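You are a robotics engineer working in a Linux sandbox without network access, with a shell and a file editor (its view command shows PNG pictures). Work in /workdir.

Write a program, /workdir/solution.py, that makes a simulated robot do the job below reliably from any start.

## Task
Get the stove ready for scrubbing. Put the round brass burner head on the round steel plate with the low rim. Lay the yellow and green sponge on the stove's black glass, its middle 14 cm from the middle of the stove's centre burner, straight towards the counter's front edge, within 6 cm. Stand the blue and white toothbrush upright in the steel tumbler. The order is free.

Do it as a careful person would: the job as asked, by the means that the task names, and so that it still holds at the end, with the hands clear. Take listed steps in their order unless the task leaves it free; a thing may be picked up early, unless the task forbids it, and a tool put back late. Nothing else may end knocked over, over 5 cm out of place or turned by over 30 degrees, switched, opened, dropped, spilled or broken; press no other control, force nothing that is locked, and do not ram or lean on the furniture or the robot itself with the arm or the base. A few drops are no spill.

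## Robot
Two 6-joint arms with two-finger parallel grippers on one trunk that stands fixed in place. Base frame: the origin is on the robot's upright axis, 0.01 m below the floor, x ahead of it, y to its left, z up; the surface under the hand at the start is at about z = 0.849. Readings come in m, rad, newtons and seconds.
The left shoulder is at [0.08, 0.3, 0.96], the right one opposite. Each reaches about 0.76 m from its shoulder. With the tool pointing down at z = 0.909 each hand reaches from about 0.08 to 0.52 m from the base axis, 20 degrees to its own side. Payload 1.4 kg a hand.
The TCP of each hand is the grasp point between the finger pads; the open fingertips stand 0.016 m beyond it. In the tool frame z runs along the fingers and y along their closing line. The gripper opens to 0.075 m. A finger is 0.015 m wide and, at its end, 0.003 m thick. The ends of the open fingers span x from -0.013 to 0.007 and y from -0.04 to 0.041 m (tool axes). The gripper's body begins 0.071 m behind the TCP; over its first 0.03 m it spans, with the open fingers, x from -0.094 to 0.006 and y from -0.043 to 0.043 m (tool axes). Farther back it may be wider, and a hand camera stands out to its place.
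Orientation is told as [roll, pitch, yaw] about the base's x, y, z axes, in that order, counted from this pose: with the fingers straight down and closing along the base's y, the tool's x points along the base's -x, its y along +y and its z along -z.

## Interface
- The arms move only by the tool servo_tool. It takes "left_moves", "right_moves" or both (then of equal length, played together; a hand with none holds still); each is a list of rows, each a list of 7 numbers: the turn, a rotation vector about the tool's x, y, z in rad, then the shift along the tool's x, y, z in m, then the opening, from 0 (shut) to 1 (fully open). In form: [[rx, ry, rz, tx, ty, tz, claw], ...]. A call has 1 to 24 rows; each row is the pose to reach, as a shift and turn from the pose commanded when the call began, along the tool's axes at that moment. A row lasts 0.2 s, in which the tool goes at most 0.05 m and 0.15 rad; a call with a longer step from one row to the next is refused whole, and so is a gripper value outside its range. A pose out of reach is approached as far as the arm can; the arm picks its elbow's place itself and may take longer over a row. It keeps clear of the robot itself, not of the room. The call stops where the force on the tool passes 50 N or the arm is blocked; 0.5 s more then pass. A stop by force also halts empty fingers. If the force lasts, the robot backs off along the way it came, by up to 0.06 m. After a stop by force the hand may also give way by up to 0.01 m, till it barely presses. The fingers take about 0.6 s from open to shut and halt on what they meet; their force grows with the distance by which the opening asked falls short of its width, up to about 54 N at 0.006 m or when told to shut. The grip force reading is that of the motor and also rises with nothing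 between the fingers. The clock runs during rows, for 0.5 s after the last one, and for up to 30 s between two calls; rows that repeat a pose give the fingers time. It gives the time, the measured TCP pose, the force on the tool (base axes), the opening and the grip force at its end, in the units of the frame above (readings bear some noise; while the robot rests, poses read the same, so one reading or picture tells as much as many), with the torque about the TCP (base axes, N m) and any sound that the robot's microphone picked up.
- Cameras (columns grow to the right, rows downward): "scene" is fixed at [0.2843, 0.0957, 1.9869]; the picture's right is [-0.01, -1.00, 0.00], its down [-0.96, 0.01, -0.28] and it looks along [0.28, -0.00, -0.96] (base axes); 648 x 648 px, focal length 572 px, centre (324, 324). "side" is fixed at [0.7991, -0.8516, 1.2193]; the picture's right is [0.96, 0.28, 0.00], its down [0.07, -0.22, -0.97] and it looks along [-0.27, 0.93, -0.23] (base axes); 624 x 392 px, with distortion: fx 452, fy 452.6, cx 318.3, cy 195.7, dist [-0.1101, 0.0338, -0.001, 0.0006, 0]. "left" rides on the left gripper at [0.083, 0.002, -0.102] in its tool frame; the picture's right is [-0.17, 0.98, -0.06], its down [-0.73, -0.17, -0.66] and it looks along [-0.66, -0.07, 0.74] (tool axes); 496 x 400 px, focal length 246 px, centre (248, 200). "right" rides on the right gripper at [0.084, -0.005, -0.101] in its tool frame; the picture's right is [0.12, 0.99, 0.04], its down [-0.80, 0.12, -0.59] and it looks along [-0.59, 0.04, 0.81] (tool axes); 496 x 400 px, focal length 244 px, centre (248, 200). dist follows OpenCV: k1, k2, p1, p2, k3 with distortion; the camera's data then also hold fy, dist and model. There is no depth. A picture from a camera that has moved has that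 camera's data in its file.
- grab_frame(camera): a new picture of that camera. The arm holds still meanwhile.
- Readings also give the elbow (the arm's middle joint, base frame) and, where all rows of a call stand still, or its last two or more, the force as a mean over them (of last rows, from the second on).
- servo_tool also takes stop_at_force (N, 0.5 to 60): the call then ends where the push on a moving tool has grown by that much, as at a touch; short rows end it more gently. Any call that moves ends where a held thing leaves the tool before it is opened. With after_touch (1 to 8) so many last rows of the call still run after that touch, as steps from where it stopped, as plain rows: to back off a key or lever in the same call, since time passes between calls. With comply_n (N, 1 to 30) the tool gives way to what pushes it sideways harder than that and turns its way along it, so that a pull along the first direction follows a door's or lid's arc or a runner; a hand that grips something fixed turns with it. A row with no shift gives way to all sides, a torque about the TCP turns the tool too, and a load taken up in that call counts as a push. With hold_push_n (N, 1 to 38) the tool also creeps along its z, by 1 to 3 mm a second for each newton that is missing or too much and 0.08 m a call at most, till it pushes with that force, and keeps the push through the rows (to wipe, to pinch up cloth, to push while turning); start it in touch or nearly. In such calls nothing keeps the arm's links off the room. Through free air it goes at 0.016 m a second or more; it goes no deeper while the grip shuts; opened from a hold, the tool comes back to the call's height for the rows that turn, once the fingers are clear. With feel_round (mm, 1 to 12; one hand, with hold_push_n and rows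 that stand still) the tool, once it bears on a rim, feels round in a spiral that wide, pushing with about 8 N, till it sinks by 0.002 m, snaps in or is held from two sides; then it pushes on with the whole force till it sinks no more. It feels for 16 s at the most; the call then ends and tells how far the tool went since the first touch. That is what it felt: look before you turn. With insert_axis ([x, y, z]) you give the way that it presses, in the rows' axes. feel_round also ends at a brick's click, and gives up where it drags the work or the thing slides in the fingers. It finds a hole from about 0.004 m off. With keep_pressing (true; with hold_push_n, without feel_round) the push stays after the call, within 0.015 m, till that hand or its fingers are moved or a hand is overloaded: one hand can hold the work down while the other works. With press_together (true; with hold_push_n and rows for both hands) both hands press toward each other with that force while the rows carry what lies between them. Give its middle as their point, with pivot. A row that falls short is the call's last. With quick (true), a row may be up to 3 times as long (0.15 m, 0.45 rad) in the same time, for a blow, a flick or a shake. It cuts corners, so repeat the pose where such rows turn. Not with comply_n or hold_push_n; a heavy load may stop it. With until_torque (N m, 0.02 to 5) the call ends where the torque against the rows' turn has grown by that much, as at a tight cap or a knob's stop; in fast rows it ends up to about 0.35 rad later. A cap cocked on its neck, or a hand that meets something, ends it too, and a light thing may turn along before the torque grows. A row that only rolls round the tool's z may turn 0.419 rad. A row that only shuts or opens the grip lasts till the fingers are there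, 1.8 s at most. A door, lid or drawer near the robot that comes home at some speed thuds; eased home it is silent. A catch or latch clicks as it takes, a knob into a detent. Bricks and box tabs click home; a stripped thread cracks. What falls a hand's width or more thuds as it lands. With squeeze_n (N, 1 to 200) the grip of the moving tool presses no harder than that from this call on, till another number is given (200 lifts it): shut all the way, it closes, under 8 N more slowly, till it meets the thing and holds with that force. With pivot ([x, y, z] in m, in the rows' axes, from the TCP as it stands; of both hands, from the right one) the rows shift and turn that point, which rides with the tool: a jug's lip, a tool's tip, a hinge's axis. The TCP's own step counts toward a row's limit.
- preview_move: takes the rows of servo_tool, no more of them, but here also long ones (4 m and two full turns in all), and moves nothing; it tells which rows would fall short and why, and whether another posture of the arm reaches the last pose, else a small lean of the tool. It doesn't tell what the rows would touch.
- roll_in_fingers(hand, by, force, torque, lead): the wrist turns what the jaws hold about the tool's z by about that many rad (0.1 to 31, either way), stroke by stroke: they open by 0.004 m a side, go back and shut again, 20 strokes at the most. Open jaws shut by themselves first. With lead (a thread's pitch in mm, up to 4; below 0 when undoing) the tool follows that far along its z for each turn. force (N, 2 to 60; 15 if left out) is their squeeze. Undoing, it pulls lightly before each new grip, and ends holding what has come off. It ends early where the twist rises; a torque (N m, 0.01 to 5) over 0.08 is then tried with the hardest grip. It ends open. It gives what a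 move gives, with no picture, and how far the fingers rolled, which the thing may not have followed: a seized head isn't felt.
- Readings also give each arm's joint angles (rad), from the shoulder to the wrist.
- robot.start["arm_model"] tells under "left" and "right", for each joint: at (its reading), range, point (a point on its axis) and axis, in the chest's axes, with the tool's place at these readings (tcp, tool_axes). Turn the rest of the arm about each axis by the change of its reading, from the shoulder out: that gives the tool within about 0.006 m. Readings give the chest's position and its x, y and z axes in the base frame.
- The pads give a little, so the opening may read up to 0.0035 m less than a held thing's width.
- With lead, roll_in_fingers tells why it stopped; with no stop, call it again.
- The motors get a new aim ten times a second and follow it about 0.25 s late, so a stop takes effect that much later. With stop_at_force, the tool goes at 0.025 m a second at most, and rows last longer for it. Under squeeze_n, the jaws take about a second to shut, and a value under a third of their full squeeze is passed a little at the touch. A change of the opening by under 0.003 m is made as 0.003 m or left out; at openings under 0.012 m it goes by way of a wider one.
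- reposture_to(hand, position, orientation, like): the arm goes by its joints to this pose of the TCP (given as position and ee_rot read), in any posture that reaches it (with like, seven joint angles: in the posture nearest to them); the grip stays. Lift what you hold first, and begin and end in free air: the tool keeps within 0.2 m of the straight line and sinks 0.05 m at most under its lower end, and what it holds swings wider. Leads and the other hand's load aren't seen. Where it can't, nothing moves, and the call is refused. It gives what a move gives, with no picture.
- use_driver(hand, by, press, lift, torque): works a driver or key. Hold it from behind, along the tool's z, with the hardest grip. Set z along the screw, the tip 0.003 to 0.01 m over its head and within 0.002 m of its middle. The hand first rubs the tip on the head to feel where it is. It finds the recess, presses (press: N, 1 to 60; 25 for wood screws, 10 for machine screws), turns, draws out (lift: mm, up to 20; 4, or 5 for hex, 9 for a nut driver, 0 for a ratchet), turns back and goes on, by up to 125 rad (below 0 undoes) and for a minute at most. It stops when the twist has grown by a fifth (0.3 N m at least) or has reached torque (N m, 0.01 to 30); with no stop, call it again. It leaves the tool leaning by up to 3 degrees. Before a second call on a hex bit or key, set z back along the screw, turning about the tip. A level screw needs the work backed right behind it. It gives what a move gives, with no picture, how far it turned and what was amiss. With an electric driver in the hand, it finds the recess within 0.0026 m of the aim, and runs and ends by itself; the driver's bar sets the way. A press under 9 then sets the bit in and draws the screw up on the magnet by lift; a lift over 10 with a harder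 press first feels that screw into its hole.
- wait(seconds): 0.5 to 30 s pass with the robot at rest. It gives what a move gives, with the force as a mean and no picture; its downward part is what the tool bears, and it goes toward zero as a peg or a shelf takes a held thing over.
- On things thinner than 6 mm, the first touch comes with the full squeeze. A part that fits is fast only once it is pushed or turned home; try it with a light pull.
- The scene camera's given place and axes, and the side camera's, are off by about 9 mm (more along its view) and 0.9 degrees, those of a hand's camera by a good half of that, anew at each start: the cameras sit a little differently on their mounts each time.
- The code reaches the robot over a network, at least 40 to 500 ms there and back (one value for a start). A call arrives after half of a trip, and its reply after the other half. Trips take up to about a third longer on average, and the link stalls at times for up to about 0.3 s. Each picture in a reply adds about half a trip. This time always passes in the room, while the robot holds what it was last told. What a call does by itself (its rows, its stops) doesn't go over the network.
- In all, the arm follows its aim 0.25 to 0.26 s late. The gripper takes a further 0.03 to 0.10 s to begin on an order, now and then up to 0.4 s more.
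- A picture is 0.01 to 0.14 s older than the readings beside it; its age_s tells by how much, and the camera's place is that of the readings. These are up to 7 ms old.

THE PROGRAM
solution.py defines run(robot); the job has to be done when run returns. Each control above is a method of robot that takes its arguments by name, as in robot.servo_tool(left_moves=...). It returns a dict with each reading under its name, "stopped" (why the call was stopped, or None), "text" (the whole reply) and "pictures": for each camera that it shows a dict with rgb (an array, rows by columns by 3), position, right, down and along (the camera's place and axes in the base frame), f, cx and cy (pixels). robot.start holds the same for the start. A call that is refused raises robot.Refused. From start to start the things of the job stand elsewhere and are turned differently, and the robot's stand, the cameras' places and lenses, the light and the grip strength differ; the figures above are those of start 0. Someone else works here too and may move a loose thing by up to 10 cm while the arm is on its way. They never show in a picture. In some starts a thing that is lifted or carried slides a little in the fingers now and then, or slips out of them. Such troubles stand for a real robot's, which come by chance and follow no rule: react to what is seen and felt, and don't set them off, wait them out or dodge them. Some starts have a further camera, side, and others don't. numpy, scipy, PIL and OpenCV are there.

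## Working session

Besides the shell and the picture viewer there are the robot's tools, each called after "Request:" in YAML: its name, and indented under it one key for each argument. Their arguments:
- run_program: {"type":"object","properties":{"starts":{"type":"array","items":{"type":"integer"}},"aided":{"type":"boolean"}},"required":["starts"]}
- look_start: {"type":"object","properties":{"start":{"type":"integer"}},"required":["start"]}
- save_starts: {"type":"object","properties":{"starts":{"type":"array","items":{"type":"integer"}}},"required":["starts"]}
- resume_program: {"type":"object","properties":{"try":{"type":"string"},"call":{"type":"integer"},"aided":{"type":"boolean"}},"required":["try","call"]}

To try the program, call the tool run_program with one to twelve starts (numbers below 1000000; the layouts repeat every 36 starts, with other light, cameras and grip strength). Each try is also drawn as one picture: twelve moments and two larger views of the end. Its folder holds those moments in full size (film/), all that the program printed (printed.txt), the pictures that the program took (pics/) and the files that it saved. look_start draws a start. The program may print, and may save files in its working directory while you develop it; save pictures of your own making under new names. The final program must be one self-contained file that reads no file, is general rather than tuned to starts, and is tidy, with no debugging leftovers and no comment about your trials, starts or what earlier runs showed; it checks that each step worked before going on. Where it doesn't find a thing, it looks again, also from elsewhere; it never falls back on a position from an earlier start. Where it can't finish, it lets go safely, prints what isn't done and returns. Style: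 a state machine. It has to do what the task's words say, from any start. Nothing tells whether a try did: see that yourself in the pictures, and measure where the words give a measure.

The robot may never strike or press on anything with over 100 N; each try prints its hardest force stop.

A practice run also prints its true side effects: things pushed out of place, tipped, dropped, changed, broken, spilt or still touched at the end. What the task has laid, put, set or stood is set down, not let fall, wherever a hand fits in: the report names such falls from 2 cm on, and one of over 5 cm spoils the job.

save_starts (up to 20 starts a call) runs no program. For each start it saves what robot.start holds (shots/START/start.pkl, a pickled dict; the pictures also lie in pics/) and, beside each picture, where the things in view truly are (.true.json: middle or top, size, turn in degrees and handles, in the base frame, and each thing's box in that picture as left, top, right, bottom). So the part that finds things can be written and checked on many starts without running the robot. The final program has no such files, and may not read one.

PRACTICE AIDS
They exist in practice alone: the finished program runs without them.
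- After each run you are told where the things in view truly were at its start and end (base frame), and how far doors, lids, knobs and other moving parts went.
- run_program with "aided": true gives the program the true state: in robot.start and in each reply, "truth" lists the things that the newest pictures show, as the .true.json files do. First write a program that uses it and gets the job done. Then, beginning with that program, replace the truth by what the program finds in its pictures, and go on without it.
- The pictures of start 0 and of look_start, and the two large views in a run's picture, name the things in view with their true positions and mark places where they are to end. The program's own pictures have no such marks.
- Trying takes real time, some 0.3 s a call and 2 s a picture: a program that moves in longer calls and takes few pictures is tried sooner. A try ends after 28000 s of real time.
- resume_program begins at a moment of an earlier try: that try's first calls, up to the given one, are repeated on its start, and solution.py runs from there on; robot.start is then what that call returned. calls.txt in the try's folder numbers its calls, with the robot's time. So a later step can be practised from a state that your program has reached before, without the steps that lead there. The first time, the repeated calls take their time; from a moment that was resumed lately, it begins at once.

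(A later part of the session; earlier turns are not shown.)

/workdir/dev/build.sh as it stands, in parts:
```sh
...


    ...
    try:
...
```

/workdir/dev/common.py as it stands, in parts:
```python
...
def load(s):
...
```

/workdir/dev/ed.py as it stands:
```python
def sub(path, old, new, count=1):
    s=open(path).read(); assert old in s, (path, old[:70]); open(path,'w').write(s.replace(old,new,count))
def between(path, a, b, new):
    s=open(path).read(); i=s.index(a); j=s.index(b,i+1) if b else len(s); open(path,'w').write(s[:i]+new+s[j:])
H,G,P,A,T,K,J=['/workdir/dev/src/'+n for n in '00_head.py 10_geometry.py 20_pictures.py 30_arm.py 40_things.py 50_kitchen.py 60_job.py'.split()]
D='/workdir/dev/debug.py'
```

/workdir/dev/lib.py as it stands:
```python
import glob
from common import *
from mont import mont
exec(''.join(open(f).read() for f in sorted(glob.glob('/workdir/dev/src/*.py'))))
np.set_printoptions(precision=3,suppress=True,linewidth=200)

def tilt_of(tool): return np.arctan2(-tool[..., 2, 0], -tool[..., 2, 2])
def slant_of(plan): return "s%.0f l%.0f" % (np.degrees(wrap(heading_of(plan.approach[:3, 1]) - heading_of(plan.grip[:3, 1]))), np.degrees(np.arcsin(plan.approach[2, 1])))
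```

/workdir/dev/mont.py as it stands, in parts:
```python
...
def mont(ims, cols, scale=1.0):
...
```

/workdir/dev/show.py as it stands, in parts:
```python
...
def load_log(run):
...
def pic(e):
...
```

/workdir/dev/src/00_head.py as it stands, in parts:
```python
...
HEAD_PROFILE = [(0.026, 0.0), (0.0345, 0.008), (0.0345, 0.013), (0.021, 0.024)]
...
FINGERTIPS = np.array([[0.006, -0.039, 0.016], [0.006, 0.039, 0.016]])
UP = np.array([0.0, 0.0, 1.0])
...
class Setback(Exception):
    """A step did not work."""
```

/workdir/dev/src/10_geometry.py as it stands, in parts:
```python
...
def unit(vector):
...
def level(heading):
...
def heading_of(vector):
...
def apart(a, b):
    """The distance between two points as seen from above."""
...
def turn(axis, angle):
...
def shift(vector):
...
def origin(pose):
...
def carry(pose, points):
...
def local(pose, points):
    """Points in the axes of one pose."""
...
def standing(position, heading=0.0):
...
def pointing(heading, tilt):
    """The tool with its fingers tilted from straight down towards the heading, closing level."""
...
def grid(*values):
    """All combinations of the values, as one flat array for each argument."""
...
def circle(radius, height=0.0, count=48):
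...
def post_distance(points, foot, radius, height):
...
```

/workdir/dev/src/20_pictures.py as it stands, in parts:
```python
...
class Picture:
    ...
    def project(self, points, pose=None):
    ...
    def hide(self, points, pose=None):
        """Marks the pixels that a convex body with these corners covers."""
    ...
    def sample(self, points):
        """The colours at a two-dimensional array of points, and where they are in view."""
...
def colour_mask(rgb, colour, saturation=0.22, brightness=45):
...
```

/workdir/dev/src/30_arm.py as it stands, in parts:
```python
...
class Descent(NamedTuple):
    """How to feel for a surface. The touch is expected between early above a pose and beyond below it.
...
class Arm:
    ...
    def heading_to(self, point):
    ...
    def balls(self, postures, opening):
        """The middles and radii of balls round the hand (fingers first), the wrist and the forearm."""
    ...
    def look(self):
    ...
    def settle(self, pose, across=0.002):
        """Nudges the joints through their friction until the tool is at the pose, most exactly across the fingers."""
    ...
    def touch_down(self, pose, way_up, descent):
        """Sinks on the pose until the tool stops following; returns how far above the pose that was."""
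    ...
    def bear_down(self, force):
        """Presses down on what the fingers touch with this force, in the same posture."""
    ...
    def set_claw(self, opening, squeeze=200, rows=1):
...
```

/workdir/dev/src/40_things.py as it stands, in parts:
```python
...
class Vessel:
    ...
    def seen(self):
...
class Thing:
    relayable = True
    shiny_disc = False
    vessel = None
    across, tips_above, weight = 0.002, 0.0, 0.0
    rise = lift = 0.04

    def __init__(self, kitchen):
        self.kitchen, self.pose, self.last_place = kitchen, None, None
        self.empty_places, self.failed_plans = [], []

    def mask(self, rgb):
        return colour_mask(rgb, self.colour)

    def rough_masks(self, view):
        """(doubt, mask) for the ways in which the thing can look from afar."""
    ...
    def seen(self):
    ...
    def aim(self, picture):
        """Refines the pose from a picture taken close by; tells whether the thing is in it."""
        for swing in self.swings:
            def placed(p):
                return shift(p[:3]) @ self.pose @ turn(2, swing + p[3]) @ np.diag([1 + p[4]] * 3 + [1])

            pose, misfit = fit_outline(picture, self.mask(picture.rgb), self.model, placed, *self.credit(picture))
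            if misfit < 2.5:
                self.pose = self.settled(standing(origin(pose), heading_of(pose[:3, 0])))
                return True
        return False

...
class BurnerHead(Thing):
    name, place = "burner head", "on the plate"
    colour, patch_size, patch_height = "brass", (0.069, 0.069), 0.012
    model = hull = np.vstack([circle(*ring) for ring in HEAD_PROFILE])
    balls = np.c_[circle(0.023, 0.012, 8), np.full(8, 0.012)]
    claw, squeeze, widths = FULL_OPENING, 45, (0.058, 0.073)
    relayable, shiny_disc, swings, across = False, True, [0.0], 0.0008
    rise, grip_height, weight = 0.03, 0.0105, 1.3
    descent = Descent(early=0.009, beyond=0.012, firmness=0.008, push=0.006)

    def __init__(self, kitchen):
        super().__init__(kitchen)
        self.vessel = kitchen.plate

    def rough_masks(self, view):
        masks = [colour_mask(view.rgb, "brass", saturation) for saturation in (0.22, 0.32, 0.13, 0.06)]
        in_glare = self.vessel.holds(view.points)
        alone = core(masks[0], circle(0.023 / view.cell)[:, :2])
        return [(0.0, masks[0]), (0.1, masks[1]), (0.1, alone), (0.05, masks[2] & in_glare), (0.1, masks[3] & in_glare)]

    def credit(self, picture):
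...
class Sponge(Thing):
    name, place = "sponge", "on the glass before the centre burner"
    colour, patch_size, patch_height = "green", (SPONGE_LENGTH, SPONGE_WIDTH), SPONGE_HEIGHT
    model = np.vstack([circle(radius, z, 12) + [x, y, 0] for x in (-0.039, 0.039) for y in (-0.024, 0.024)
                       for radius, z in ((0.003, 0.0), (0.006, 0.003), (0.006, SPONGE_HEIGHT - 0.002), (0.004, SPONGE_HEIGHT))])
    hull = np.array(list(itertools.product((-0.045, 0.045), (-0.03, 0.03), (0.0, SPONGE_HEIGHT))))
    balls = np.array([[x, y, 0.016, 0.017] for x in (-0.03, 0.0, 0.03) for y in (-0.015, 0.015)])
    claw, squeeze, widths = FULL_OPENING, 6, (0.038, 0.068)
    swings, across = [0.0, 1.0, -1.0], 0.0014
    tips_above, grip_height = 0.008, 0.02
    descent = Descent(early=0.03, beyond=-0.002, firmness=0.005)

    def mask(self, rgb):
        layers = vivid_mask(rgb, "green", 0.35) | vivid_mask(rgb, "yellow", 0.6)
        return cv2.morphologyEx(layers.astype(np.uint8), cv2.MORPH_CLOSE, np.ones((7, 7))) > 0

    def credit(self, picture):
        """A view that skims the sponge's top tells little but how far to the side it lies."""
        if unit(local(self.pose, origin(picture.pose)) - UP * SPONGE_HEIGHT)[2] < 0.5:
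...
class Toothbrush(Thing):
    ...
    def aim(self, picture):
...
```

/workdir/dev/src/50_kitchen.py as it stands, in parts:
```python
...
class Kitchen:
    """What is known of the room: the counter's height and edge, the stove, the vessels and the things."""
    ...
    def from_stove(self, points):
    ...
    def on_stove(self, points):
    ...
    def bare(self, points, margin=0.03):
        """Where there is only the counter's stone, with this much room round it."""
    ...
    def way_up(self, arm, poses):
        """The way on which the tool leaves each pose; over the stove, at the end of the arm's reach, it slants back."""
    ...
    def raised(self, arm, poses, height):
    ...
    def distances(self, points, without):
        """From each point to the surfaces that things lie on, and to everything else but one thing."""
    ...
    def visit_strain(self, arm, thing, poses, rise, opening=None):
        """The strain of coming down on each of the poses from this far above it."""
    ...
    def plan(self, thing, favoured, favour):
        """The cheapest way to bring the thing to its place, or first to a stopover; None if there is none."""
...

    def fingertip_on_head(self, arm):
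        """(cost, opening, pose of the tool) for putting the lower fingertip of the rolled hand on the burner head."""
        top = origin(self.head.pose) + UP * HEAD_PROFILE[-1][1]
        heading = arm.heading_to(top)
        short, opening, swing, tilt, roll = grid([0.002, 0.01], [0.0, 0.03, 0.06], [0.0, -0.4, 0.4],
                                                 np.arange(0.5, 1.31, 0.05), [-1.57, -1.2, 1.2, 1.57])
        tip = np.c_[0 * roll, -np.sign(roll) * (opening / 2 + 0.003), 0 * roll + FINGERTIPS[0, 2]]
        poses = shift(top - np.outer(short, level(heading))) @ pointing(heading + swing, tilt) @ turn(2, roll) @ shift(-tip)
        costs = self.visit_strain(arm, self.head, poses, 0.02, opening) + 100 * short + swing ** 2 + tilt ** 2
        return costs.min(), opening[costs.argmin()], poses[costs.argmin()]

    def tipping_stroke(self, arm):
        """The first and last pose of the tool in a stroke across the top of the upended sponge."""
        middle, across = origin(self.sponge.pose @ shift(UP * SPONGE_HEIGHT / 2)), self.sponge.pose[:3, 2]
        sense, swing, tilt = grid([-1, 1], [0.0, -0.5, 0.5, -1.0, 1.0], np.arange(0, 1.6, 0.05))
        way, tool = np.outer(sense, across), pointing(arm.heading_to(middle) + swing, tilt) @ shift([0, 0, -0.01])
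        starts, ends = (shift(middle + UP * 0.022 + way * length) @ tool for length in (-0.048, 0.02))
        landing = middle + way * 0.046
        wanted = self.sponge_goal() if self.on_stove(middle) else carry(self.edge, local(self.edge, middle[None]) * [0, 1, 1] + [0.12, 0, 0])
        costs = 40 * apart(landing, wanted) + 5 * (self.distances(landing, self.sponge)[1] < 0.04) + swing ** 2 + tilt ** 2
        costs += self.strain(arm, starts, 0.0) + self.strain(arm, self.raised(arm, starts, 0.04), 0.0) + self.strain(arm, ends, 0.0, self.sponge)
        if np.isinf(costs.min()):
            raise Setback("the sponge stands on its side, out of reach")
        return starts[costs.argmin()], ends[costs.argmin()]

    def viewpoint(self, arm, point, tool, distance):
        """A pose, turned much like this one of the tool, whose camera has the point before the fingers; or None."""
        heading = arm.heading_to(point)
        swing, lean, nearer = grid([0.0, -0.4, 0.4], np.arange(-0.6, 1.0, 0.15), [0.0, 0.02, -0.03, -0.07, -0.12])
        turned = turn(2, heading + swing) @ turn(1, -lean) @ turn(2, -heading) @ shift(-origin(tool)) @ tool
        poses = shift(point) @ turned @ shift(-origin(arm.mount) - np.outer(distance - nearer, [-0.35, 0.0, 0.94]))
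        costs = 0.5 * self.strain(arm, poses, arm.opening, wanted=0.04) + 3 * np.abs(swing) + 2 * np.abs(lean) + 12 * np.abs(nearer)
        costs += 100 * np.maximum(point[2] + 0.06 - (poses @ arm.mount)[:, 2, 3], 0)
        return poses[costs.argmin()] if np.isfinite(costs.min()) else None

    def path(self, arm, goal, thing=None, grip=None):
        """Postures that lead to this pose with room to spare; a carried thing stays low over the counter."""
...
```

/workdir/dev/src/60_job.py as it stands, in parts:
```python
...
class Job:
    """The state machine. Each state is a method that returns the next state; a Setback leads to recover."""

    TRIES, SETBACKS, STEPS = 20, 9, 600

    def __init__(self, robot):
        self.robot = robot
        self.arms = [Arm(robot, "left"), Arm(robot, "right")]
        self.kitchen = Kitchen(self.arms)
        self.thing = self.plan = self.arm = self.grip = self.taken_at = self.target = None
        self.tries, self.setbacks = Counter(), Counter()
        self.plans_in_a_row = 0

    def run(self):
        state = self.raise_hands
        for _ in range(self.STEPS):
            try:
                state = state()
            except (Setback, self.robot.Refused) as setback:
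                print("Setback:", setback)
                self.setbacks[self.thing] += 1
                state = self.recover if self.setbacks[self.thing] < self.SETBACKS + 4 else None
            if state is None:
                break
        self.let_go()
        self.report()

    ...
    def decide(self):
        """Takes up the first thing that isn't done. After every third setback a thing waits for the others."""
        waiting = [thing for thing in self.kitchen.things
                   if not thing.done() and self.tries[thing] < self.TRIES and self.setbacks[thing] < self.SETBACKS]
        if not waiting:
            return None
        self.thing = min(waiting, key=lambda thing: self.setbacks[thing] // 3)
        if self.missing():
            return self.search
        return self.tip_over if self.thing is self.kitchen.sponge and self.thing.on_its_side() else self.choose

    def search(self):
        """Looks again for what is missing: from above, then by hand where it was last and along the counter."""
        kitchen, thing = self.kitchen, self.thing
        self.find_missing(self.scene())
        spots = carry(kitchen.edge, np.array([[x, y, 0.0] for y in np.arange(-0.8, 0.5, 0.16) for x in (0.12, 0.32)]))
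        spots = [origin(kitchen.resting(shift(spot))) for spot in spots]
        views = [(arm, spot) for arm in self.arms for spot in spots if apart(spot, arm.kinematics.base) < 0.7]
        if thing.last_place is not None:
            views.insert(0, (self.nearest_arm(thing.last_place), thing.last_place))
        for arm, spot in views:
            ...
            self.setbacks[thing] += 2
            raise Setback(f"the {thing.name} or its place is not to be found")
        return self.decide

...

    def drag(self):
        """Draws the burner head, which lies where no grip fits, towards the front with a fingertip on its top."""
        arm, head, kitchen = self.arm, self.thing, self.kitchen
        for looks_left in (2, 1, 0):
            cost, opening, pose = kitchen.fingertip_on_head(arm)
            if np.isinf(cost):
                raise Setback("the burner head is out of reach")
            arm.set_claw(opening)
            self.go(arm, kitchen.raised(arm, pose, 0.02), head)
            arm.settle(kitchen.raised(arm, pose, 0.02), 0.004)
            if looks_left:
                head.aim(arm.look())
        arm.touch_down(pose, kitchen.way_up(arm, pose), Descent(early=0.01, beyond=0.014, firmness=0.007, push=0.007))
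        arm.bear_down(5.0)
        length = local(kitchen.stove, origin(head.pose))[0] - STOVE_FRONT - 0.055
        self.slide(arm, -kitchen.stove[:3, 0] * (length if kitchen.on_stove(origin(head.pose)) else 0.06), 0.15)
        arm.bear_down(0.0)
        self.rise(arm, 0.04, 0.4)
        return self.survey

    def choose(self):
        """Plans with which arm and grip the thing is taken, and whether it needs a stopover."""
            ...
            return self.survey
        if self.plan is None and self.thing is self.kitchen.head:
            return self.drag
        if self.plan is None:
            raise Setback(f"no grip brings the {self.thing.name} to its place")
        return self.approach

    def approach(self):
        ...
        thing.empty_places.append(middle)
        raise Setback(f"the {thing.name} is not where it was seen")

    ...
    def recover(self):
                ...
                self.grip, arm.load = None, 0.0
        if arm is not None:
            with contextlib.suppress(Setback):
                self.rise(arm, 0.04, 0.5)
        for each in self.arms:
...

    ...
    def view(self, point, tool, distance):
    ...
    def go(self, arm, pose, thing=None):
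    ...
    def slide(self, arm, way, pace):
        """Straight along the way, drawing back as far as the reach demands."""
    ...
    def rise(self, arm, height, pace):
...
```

```bash
cd /workdir/dev; python3 - <<'E'
from ed import *
between(K,'    def fingertip_on_head(self, arm):','    def tipping_stroke(self, arm):','''    def drag_way(self, arm, thing):
        """A free way along its surface that brings the thing nearer: to the stove's front or on to open counter."""
        place = origin(thing.pose)
        ways = np.vstack([circle(length, count=24) for length in (0.02, 0.035, 0.05, 0.065, 0.08, 0.1)])
        passed = carry(thing.pose, thing.balls[:, :3]) + np.multiply.outer([0.0, 0.35, 0.7, 1.0], ways)[:, :, None]
        room = (self.distances(passed, thing)[1] - thing.balls[:, 3]).min(-1)
        costs = apart(place + ways, arm.kinematics.base) + 0.3 * np.linalg.norm(ways, axis=1) - np.minimum(room[-1], 0.06)
        allowed = room.min(0) >= np.minimum(room[0], 0.006)
        if self.on_stove(place):
            costs -= self.from_stove(place + ways)
            allowed &= self.from_stove(place + ways) < -0.045
        else:
            allowed &= self.bare(place + ways, 0.04) & (local(self.edge, place + ways)[:, 0] > 0.08)
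        if not allowed.any():
            raise Impasse(f"the {thing.name} has no free way")
        return ways[allowed][costs[allowed].argmin()]

    def fingertip_on(self, arm, thing, way):
        """The opening and the pose with which the lower fingertip rests on the thing and can go along the way."""
        points = carry(thing.pose, thing.model)
        top = np.r_[points[:, :2].mean(0), points[:, 2].max()]
        heading = arm.heading_to(top)
        short, opening, swing, tilt, roll = grid([0.0, 0.008], [0.0, 0.03, 0.06], [0.0, -0.4, 0.4],
                                                 np.arange(0.4, 1.31, 0.05), [-1.57, -1.2, 1.2, 1.57])
        tip = np.c_[0 * roll, -np.sign(roll) * (opening / 2 + 0.003), 0 * roll + FINGERTIPS[0, 2]]
        poses = shift(top - np.outer(short, level(heading))) @ pointing(heading + swing, tilt) @ turn(2, roll) @ shift(-tip)
        costs = 100 * short + swing ** 2 + tilt ** 2 + 20 * np.abs(opening - 0.04)
        costs += sum(self.visit_strain(arm, thing, each, 0.02, opening) for each in (poses, shift(way) @ poses))
        if np.isinf(costs.min()):
            raise Impasse(f"the {thing.name} is out of reach")
        return opening[costs.argmin()], poses[costs.argmin()]

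''')
sub(K,'raise Setback("the sponge stands on its side, out of reach")','raise Impasse("the sponge stands on its side, out of reach")')
sub(K,'''        return poses[costs.argmin()] if np.isfinite(costs.min()) else None

    def path(''','''        if self.tumbler.place is not None:
            sight = np.linspace(origin(poses @ arm.mount), np.broadcast_to(point, origin(poses).shape), 12)
            costs += 4 * (post_distance(sight, self.tumbler.place, self.tumbler.radius, self.tumbler.rim) < 0.01).any(0)
        return poses[costs.argmin()] if np.isfinite(costs.min()) else None

    def hide_neighbours(self, picture, thing, behind):
        """Marks the tumbler and the sponge where they stand before the thing, or no more than this far behind it."""
        tumbler, sponge, camera, bodies = self.tumbler, self.sponge, origin(picture.pose), []
        if tumbler.seen():
            bodies.append(tumbler.place + np.vstack([circle(tumbler.radius, height) for height in (0, tumbler.rim)]))
        if sponge.seen() and thing is not sponge:
            bodies.append(carry(sponge.pose, sponge.hull))
        for body in bodies:
            if apart(body.mean(0), camera) < apart(carry(thing.pose, thing.model).mean(0), camera) + behind:
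                picture.hide(body)

    def path(''')
sub(H,'''    """A step did not work."""
''','''    """A step did not work."""


class Impasse(Setback):
    """A thing can't be seen or reached as matters stand."""
''')
sub(T,'''        for swing in self.swings:
            def placed(p):
                return shift(p[:3]) @ self.pose @ turn(2, swing + p[3]) @ np.diag([1 + p[4]] * 3 + [1])

''','''        for behind, swing in itertools.product((0.0, 0.15), self.swings):
            def placed(p):
                return shift(p[:3]) @ self.pose @ turn(2, swing + p[3]) @ np.diag([1 + p[4]] * 3 + [1])

            self.kitchen.hide_neighbours(picture, self, behind)
''')
sub(T,'''        return [(0.0, masks[0]), (0.1, masks[1]), (0.1, alone), (0.05, masks[2] & in_glare), (0.1, masks[3] & in_glare)]
''','''        off_sponge = cv2.dilate(np.uint8(colour_mask(view.rgb, "green")), np.ones((13, 13))) == 0
        return [(0.0, masks[0]), (0.1, masks[1]), (0.1, alone), (0.1, masks[0] & off_sponge),
                (0.05, masks[2] & in_glare), (0.1, masks[3] & in_glare)]
''')
sub(T,'''    rise = lift = 0.04
''','''    rise = lift = 0.04
    hard_cost, press = np.inf, 2.5
''')
sub(T,'''    rise, grip_height, weight = 0.03, 0.0105, 1.3
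''','''    rise, grip_height, weight = 0.03, 0.0105, 1.3
    hard_cost, press = 9.0, 5.0
''')
sub(T,'''    tips_above, grip_height = 0.008, 0.02
''','''    tips_above, grip_height, hard_cost = 0.008, 0.02, 10.0
''')
between(J,'    def drag(self):','    def choose(self):','''    def drag(self):
        """With a fingertip on its top, draws the thing out of a place where no grip fits well."""
        arm, thing, kitchen = self.arm, self.thing, self.kitchen
        self.drags[thing] += 1
        for looks_left in (2, 1, 0):
            way = kitchen.drag_way(arm, thing)
            opening, pose = kitchen.fingertip_on(arm, thing, way)
            arm.set_claw(opening)
            self.go(arm, kitchen.raised(arm, pose, 0.02))
            arm.settle(kitchen.raised(arm, pose, 0.02), 0.004)
            if looks_left:
                thing.aim(arm.look())
        arm.touch_down(pose, kitchen.way_up(arm, pose), Descent(early=0.01, beyond=0.006, firmness=0.007, push=0.007))
        arm.bear_down(thing.press)
        self.slide(arm, way, 0.15)
        arm.bear_down(0.0)
        self.rise(arm, 0.04, 0.4)
        return self.survey

''')
sub(J,'''        if self.plan is None and self.thing is self.kitchen.head:
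            return self.drag
        if self.plan is None:
            raise Setback(''','''        if self.drags[self.thing] < (3 if self.plan is None else self.plan.cost > self.thing.hard_cost):
            return self.drag
        if self.plan is None:
            raise Impasse(''')
sub(J,'self.tries, self.setbacks = Counter(), Counter()','self.tries, self.drags, self.setbacks, self.impasses = Counter(), Counter(), Counter(), Counter()')
sub(J,'''                self.setbacks[self.thing] += 1
''','''                self.setbacks[self.thing] += 1
                self.impasses[self.thing] += isinstance(setback, Impasse)
''')
sub(J,'After every third setback a thing waits','After every second impasse a thing waits')
sub(J,'key=lambda thing: self.setbacks[thing] // 3','key=lambda thing: self.impasses[thing] // 2')
sub(J,'''            raise Setback(f"the {thing.name} or its place is not to be found")''','''            self.impasses[thing] += 1
            raise Impasse(f"the {thing.name} or its place is not to be found")''')
sub(J,'raise Setback(f"the {thing.name} is not where it was seen")','raise Impasse(f"the {thing.name} is not where it was seen")')
sub(J,'''        if arm is not None:
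            with contextlib''','''        if arm is not None:
            arm.load = max(arm.load, 0.0)
            with contextlib''')
sub(J,'TRIES, SETBACKS, STEPS = 20, 9, 600','TRIES, SETBACKS, STEPS = 28, 10, 700')
E
./build.sh dev;  grep -h "plan sponge\|plan burner" ../runs/019_*/trace.txt ../runs/02[12]*/trace.txt | awk '{for(i=1;i<=NF;i++) if($i ~ /cost/) print $2, int($(i+1))}' | sort -k1,1 -k2n | uniq -c | tr '\n' ';' | tr -s ' '
```

```text
 14 burner 0; 19 burner 1; 27 burner 2; 17 burner 3; 4 burner 4; 4 burner 5; 3 burner 6; 1 burner 7; 12 sponge 0; 5 sponge 1; 8 sponge 2; 6 sponge 3; 1 sponge 9; 2 sponge 11; 3 sponge 12; 3 sponge 13; 1 sponge 19; 2 sponge 20; 1 sponge 21;
```

Request:
resume_program:
  try: "022_start65"
  call: 61
  aided: true

```text
start 65: the program ran to its end; ended at 573 s after 272 calls; force stops 0; side effects: none; picture: runs/025_start65/film.png
truly, at the start (base frame, m): small burner head middle [0.734, 0.021, 0.947], turned -94.0 degrees; steel plate middle [0.484, -0.164, 0.848], turned -169.0 degrees; sponge middle [0.601, 0.052, 0.851]; gas stove middle [0.889, 0.011, 0.892], turned -94.0 degrees; old toothbrush middle [0.404, -0.435, 0.843], turned -5.0 degrees; steel tumbler middle [0.573, -0.447, 0.881], turned 27.0 degrees; top stove unit pan drawer middle [0.612, -0.105, 0.715], slid to 0.0 (shut 0.0, open 0.475); large burner knob middle [0.676, 0.09, 0.894], turned to 0.0 degrees (shut 0.0, open 170.0); medium burner knob middle [0.666, -0.042, 0.894], turned to 0.0 degrees (shut 0.0, open 170.0); small burner knob middle [0.671, 0.024, 0.894], turned to 0.0 degrees (shut 0.0, open 170.0); medium burner drip tray middle [0.791, -0.227, 0.933], turned -94.0 degrees; large burner drip tray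 middle [0.827, 0.257, 0.933], turned -94.0 degrees; right vessel cupboard door middle [0.446, 0.34, 0.45], turned to 0.0 degrees (shut 0.0, open 108.0)
truly, at the end (base frame, m): small burner head middle [0.463, -0.159, 0.851], turned -109.0 degrees; steel plate middle [0.484, -0.164, 0.848], turned -169.0 degrees; sponge middle [0.763, 0.003, 0.951]; gas stove middle [0.889, 0.011, 0.892], turned -94.0 degrees; old toothbrush middle [0.595, -0.457, 0.933], turned -31.0 degrees; steel tumbler middle [0.574, -0.447, 0.881], turned 26.0 degrees
truly, parts that move: top stove unit pan drawer slides from 0 (shut) to 475 (open) mm: 0 at the start, 0 to 0 on the way, 0 at the end; large burner knob turns from 0 (shut) to 170 (open) degrees: 0 at the start, 0 to 0 on the way, 0 at the end; medium burner knob turns from 0 (shut) to 170 (open) degrees: 0 at the start, 0 to 0 on the way, 0 at the end; small burner knob turns from 0 (shut) to 170 (open) degrees: 0 at the start, 0 to 0 on the way, 0 at the end; right vessel cupboard door turns from 0 (shut) to 108 (open) degrees: 0 at the start, 0 to 0 on the way, 0 at the end; hood light switch turns from -8 (shut) to 8 (open) degrees: -8 at the start, -8 to -8 on the way, -8 at the end
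   ~moved small burner head [0.783, -0.046, 0.947] [0.729, -0.062, 0.947] call 45
   ~moved small burner head [0.729, -0.062, 0.947] [0.723, -0.064, 0.947] call 46
   ~moved sponge [0.602, 0.052, 0.851] [0.525, 0.07, 0.852] call 114
   ~moved sponge [0.525, 0.07, 0.852] [0.521, 0.073, 0.851] call 115
Setback: the right arm stopped short (stopped in row 5 (right hand): the held thing left the tool; the command
RESULT head 22 z3 t0 | sponge 27 b160 z116 | brush 23 z98 t80 tumbler t0 | tries 4 3 2
```

```bash
cd /workdir/dev; cat > faces.py <<'E'
from show import *
import glob
S=[]
for run in sorted(glob.glob('../runs/019_*')+glob.glob('../runs/02[0-9]_*')+glob.glob('../runs/018_start2[13]')+glob.glob('../runs/03*')):
    try: L=load_log(run[8:])
    except Exception: continue
    for e,nx in zip(L,L[1:]):
        if e['thing']=='burner head' and e['state']=='approach' and e['cam']!='scene' and nx['believed'] is not None and nx['state']=='approach' and nx['cam']=='scene':
            S.append((run[8:],e))
pickle.dump(S,open('faces.pkl','wb')); print(len(S))
E
python3 faces.py; cat > b.py <<'E'
from show import *
S=pickle.load(open('faces.pkl','rb')); ims=[]
low=[s for s in S if s[1]['truth']['small burner head']['centre'][2]<.9]
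seen=set()
for run,e in low+S[::9]:
    tilt=e['truth']['small burner head']['tilt']
    if (run,tilt,e['truth']['small burner head']['centre'][2]<.9) in seen: continue
    seen.add((run,tilt,e['truth']['small burner head']['centre'][2]<.9))
    p=pic(e); u,v=p.project(np.array(e['truth']['small burner head']['centre']))
    im=cv2.resize(cv2.getRectSubPix(p.raw,(120,120),(float(u),float(v))),(200,200),interpolation=cv2.INTER_CUBIC); cv2.putText(im,'%s t%d'%(run[-2:],tilt),(2,14),0,.5,(255,0,0),1); ims.append(im[...,::-1])
cv2.imwrite('m1.png',mont(ims[:12],6,1))
E
python3 b.py
```

```text
97
```

View /workdir/dev/m1.png

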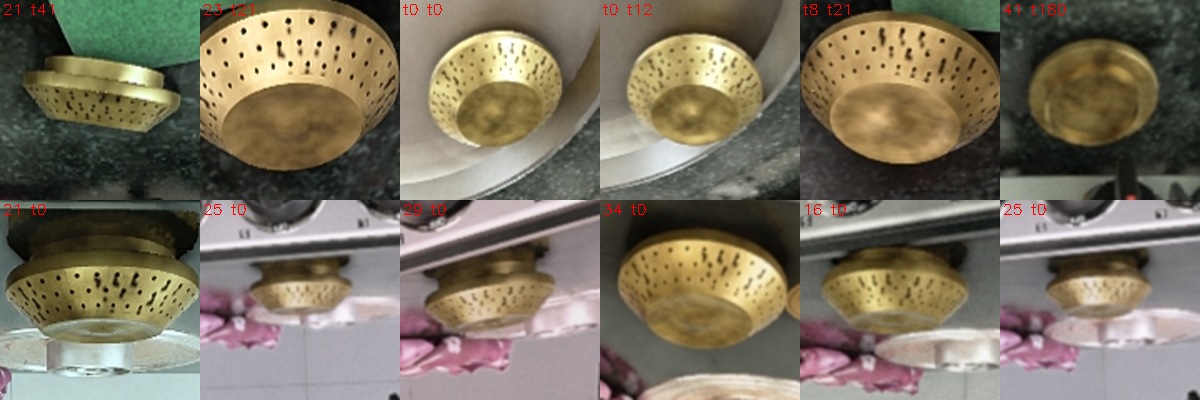

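```bash
cd /workdir/dev; cat > b.py <<'E'
from show import *
S=pickle.load(open('faces.pkl','rb')); out=[]
def pitting(t,p):
    facing=standing(origin(t.pose),heading_of(origin(p.pose)-origin(t.pose))-1.2)
    arcs=np.array([circle(r,z,240)[:92] for r,z in np.linspace(HEAD_PROFILE[2],HEAD_PROFILE[3],14)[3:-2]])
    g=np.log(p.sample(carry(facing,arcs))[0].mean(2)+15)
    return np.abs(cv2.blur(g,(3,1))-cv2.blur(g,(11,1))).mean()
for run,e in S:
    p=pic(e); t=BurnerHead(Kitchen([])); t.pose=e['believed']
    if not t.aim(p): continue
    d=origin(p.pose)-origin(t.pose)
    out.append((pitting(t,p)*1000,run[1:3]+':'+run[9:],e['truth']['small burner head']['tilt'],np.linalg.norm(d)*100,np.degrees(np.arcsin(unit(d)[2]))))
o=sorted(out)
print(*['%.0f %s t%d d%.0f e%.0f'%x for x in o[:14]],sep=' | '); print(*['%.0f %s t%d d%.0f e%.0f'%x for x in o if x[4]>35],sep=' | ')
E
python3 b.py
```

```text
27 22:41 t180 d24 e48 | 27 21:29 t0 d32 e13 | 31 21:25 t0 d32 e19 | 33 21:29 t0 d28 e20 | 33 19:25 t0 d32 e14 | 33 22:42 t0 d24 e18 | 34 19:25 t0 d31 e21 | 34 20:16 t0 d27 e23 | 34 21:25 t0 d28 e17 | 35 21:29 t0 d26 e20 | 35 21:44 t0 d23 e18 | 36 19:25 t0 d28 e20 | 43 21:22 t0 d23 e21 | 43 22:61 t0 d32 e13
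27 22:41 t180 d24 e48 | 49 20:0 t0 d21 e49 | 56 20:0 t12 d23 e40 | 59 20:0 t12 d24 e40 | 60 20:0 t0 d22 e48 | 63 20:0 t12 d23 e40 | 64 22:38 t0 d20 e36 | 64 20:0 t12 d23 e40 | 66 20:0 t0 d20 e42 | 67 20:0 t0 d21 e47 | 68 20:0 t0 d20 e48 | 69 20:0 t0 d22 e50 | 70 20:0 t0 d17 e44 | 72 19:34 t0 d19 e36 | 80 20:0 t0 d22 e50 | 84 18:21 t41 d26 e46 | 89 20:8 t21 d20 e50 | 99 20:8 t21 d19 e62 | 105 18:21 t41 d23 e48 | 115 18:23 t21 d18 e63
```

```bash
cd /workdir/dev; python3 - <<'E'
from ed import *
between('b.py','def pitting','for run,e in S','''def pitting(t,p):
    facing=standing(origin(t.pose),heading_of(origin(p.pose)-origin(t.pose))-1.2)
    r=[]
    for a,b in (((.031,.016),(.024,.0215)),((.016,.024),(.009,.024))):
        arcs=np.array([[level(s/rad)*rad+UP*z for s in np.arange(0,.07,.0007)] for rad,z in np.linspace(a,b,9)])
        g=np.log(p.sample(carry(facing,arcs))[0].mean(2)+15)
        r.append((cv2.blur(g,(2,1))-cv2.blur(g,(8,1))).std())
    return r[0]/r[1]/100
''')
E
python3 b.py
```

```text
10 18:21 t41 d26 e46 | 11 20:8 t21 d20 e50 | 11 22:41 t180 d24 e48 | 12 18:23 t21 d18 e63 | 12 20:8 t21 d19 e62 | 14 18:21 t41 d23 e48 | 15 20:0 t0 d21 e49 | 21 20:0 t0 d17 e44 | 22 20:0 t0 d22 e48 | 27 21:29 t0 d32 e13 | 29 21:29 t0 d32 e13 | 30 19:27 t0 d34 e13 | 30 20:0 t0 d20 e48 | 32 20:0 t0 d21 e47
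10 18:21 t41 d26 e46 | 11 20:8 t21 d20 e50 | 11 22:41 t180 d24 e48 | 12 18:23 t21 d18 e63 | 12 20:8 t21 d19 e62 | 14 18:21 t41 d23 e48 | 15 20:0 t0 d21 e49 | 21 20:0 t0 d17 e44 | 22 20:0 t0 d22 e48 | 30 20:0 t0 d20 e48 | 32 20:0 t0 d21 e47 | 34 20:0 t12 d23 e40 | 34 20:0 t0 d22 e50 | 38 20:0 t12 d23 e40 | 39 20:0 t0 d20 e42 | 39 20:0 t12 d23 e40 | 39 20:0 t12 d24 e40 | 40 20:0 t0 d22 e50 | 46 22:38 t0 d20 e36 | 53 19:34 t0 d19 e36
```

```bash
cd /workdir/dev; python3 - <<'E'
from ed import *
between('b.py','def pitting','for run,e in S','''def pitting(t,p):
    inside=cv2.erode(cv2.fillConvexPoly(np.zeros_like(p.hidden),cv2.convexHull(p.project(carry(t.pose,t.model)).astype(np.int32)),1),np.ones((7,7)))
    dy,dx=np.gradient(np.log(cv2.GaussianBlur(p.grey,(0,0),0.6)+15)); (dyy,dxy),dxx=np.gradient(dy),np.gradient(dx,axis=1)
    pit=((dxx+dyy)/2-np.hypot((dxx-dyy)/2,dxy))*inside
    return np.sort(pit[pit>=cv2.dilate(pit,np.ones((3,3)))])[-20]
''')
E
python3 b.py
```

```text
21 21:29 t0 d32 e13 | 25 19:25 t0 d32 e14 | 25 22:41 t180 d24 e48 | 28 21:25 t0 d32 e19 | 30 19:25 t0 d31 e21 | 31 21:29 t0 d28 e20 | 31 22:42 t0 d24 e18 | 34 21:25 t0 d28 e17 | 36 19:25 t0 d28 e20 | 37 21:29 t0 d26 e20 | 39 19:27 t0 d34 e13 | 40 21:44 t0 d23 e18 | 42 20:16 t0 d27 e23 | 47 22:61 t0 d32 e13
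25 22:41 t180 d24 e48 | 90 20:0 t0 d22 e48 | 95 20:0 t0 d21 e49 | 97 20:0 t12 d23 e40 | 105 20:0 t12 d24 e40 | 110 22:38 t0 d20 e36 | 115 20:0 t12 d23 e40 | 116 20:0 t12 d23 e40 | 120 20:0 t0 d22 e50 | 121 20:0 t0 d20 e48 | 121 20:0 t0 d21 e47 | 128 20:0 t0 d22 e50 | 130 19:34 t0 d19 e36 | 148 20:0 t0 d17 e44 | 149 20:0 t0 d20 e42 | 192 18:21 t41 d23 e48 | 199 18:21 t41 d26 e46 | 222 20:8 t21 d20 e50 | 266 20:8 t21 d19 e62 | 404 18:23 t21 d18 e63
```

```bash
cd /workdir/dev && wc -l src/*.py && cat build.sh && cat src/00_head.py src/10_geometry.py
```

```text
   43 src/00_head.py
  160 src/10_geometry.py
  313 src/20_pictures.py
  210 src/30_arm.py
  363 src/40_things.py
  289 src/50_kitchen.py
  486 src/60_job.py
 1864 total
#!/bin/bash
cd /workdir/dev
cat src/*.py > ../solution.py
if [ "$1" = dev ]; then cat debug.py >> ../solution.py; cat >> ../solution.py <<'F'


_run = run
def run(robot):
    import contextlib, io
    out = io.StringIO()
    try:
        with contextlib.redirect_stdout(out), contextlib.redirect_stderr(out): _run(robot)
    finally:
        open("trace.txt", "w").write(out.getvalue())
        print(*[l[:110] for l in out.getvalue().split("\n") if l.startswith(("Setback", "Traceback", "RESULT", "   ~moved")) or "NOT" in l][-6:], sep="\n")
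F
fi
[ -n "$2" ] && sed -i "s/^_DROPS = .*/_DROPS = $2/" ../solution.py
python3 names.py
"""Gets the stove ready for scrubbing: burner head onto the plate, sponge onto the glass, toothbrush into the tumbler.

The scene camera gives the rough layout and checks the results. Each arm calibrates itself before its first use, from
its fingertips and the speckle of the counter, and then aims with its hand camera. Grips and paths are chosen with a
model of the arm and the kitchen. The class Job, at the end, is the state machine.
"""

import contextlib
import itertools
from collections import Counter
from typing import NamedTuple

import cv2
import numpy as np
from scipy.optimize import least_squares
from scipy.sparse.csgraph import dijkstra
from scipy.spatial.transform import Rotation

# Nominal sizes in m. Heights of things count from the surface that they stand on.
COUNTER_HEIGHT = 0.84
GLASS, TRAY_RIM, TRAY_RADIUS = 0.1, 0.103, 0.09
BURNER_SPAN, BURNER_SETBACK = 0.485, 0.1145
STOVE_FRONT, STOVE_BACK, STOVE_SIDE, KNOB_FRONT = -0.24, 0.17, 0.36, -0.277
HEAD_PROFILE = [(0.026, 0.0), (0.0345, 0.008), (0.0345, 0.013), (0.021, 0.024)]
SPONGE_LENGTH, SPONGE_WIDTH, SPONGE_HEIGHT = 0.09, 0.06, 0.032
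BRUSH_LENGTH, BRUSH_AXIS, BLUE_MIDDLE = 0.19, 0.005, -0.037
BLUE_PROFILE = [(-0.071, 0.0078), (-0.045, 0.008), (-0.025, 0.0073), (-0.003, 0.0057)]
SPONGE_DISTANCE = 0.14
HUES = {"brass": (22, 66), "green": (72, 165), "yellow": (40, 72), "blue": (200, 255)}

FULL_OPENING, EMPTY_OPENING = 0.075, 0.0025
STOPOVER_COST = 2.5
FINGERTIPS = np.array([[0.006, -0.039, 0.016], [0.006, 0.039, 0.016]])
UP = np.array([0.0, 0.0, 1.0])
TOOL_DOWN = np.diag([-1.0, 1.0, -1.0, 1.0])


class Setback(Exception):
    """A step did not work."""


class Impasse(Setback):
    """A thing can't be seen or reached as matters stand."""


# Geometry. A pose is a 4 x 4 matrix; most functions also take arrays of their arguments.

def unit(vector):
    return vector / np.linalg.norm(vector)


def wrap(angle):
    return (angle + np.pi) % (2 * np.pi) - np.pi


def level(heading):
    return np.array([np.cos(heading), np.sin(heading), 0.0])


def heading_of(vector):
    return np.arctan2(vector[..., 1], vector[..., 0])


def apart(a, b):
    """The distance between two points as seen from above."""
    return np.linalg.norm((a - b)[..., :2], axis=-1)


def turn(axis, angle):
    angle = np.asarray(angle, float)
    pose = np.tile(np.eye(4), angle.shape + (1, 1))
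    i, j = (axis + 1) % 3, (axis + 2) % 3
    pose[..., i, i] = pose[..., j, j] = np.cos(angle)
    pose[..., j, i], pose[..., i, j] = np.sin(angle), -np.sin(angle)
    return pose


def shift(vector):
    vector = np.asarray(vector, float)
    pose = np.tile(np.eye(4), vector.shape[:-1] + (1, 1))
    pose[..., :3, 3] = vector
    return pose


def motion(rotation_vector, vector):
    pose = shift(vector)
    pose[:3, :3] = cv2.Rodrigues(np.array(rotation_vector, float))[0]
    return pose


def origin(pose):
    return pose[..., :3, 3]


def rotation_of(pose):
    return Rotation.from_matrix(pose[..., :3, :3]).as_rotvec()


def inverse(pose):
    return np.linalg.inv(pose)


def carry(pose, points):
    return points @ np.swapaxes(pose[..., :3, :3], -1, -2) + origin(pose)[..., None, :]


def local(pose, points):
    """Points in the axes of one pose."""
    return (points - origin(pose)) @ pose[:3, :3]


def standing(position, heading=0.0):
    return shift(position) @ turn(2, heading)


def pointing(heading, tilt):
    """The tool with its fingers tilted from straight down towards the heading, closing level."""
    return turn(2, heading) @ turn(1, -np.asarray(tilt)) @ TOOL_DOWN


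def grid(*values):
    """All combinations of the values, as one flat array for each argument."""
    return [axis.ravel() for axis in np.meshgrid(*values, indexing="ij")]


def circle(radius, height=0.0, count=48):
    return np.array([level(angle) * radius + UP * height for angle in np.arange(count) * 2 * np.pi / count])


def box_distance(points, low, high):
    outside = np.maximum(np.subtract(low, points), points - high)
    return np.linalg.norm(np.maximum(outside, 0), axis=-1) + np.minimum(outside.max(-1), 0)


def post_distance(points, foot, radius, height):
    side, top = apart(points, foot) - radius, points[..., 2] - foot[2] - height
    return np.hypot(np.maximum(side, 0), np.maximum(top, 0)) + np.minimum(np.maximum(side, top), 0)


def rod_distance(points, a, b):
    a, along = a[..., None, :], (b - a)[..., None, :]
    share = np.clip(((points - a) * along).sum(-1) / (along * along).sum(-1), 0, 1)
    return np.linalg.norm(points - a - along * share[..., None], axis=-1)


def robust_fit(misfits, spreads):
    """The parameters, expected within their spreads of zero, that make the misfits (in standard errors) small."""
    spreads = np.asarray(spreads, float)

    def residuals(scaled, knee):
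        raw = misfits(scaled * spreads)
        return np.concatenate([raw / (1 + (raw / knee) ** 2) ** 0.35, scaled])

    scaled = np.zeros(len(spreads))
    for knee in (30.0, 1.5):
        scaled = least_squares(residuals, scaled, args=(knee,), max_nfev=40).x
    return scaled * spreads


class Kinematics:
    """One arm. A posture holds heading, shoulder, elbow, wrist pitch, wrist yaw and roll."""

    SHOULDER, UPPER, FORE, CRANK, WRIST = 0.02, 0.264, 0.2522, 0.2402, 0.074
    TCP = np.array([0.044, 0.0, 0.1663])
    LOW = np.array([-2.58, -1.53, 0.24, -1.535, -1.535, -2.059])
    HIGH = np.array([2.58, 2.05, 3.05, 1.535, 1.535, 2.059])

    def __init__(self, base):
        self.base = base

    def chain(self, posture):
        """The places of shoulder, elbow and wrist, and the poses of the wrist's hub and of the tool."""
        heading, shoulder_angle, elbow_angle, wrist_angle, yaw, roll = np.moveaxis(posture, -1, 0)
        plane = turn(2, heading)

        def link(length, angle):
            return length * (plane[..., :3, 0] * np.sin(angle)[..., None] + UP * np.cos(angle)[..., None])

        pitch = shoulder_angle + elbow_angle + wrist_angle
        shoulder = self.base + self.SHOULDER * plane[..., :3, 0]
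        elbow = shoulder + link(self.UPPER, shoulder_angle)
        wrist = elbow + link(self.FORE, shoulder_angle + elbow_angle - self.CRANK)
        hub = shift(wrist + link(self.WRIST, pitch)) @ plane @ turn(1, pitch)
        return shoulder, elbow, wrist, hub, hub @ turn(0, yaw) @ turn(2, roll) @ shift(self.TCP)

    def pose(self, posture):
        return self.chain(posture)[-1]

    def posture(self, pose):
        """The posture for a pose of the tool. Out of reach, its elbow is at the lower limit."""
        hub = origin(pose @ shift(-self.TCP)) - self.base
        heading = heading_of(hub)
        axes = turn(2, -heading) @ pose
        pitch = wrap(np.arctan2(axes[..., 0, 2], axes[..., 2, 2]) - 2.2) + 2.2
        yaw = -np.arcsin(np.clip(axes[..., 1, 2], -1, 1))
        roll = np.arctan2(axes[..., 1, 0], axes[..., 1, 1])
        out = np.hypot(hub[..., 0], hub[..., 1]) - self.SHOULDER - self.WRIST * np.sin(pitch)
        high = hub[..., 2] - self.WRIST * np.cos(pitch)
        cosine = (out ** 2 + high ** 2 - self.UPPER ** 2 - self.FORE ** 2) / (2 * self.UPPER * self.FORE)
        bend = np.arccos(np.clip(cosine, -1, 1))
        shoulder = np.arctan2(out, high) - np.arctan2(self.FORE * np.sin(bend), self.UPPER + self.FORE * np.cos(bend))
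        elbow = bend + self.CRANK
        return np.stack([heading, shoulder, elbow, pitch - shoulder - elbow, yaw, roll], -1)
```

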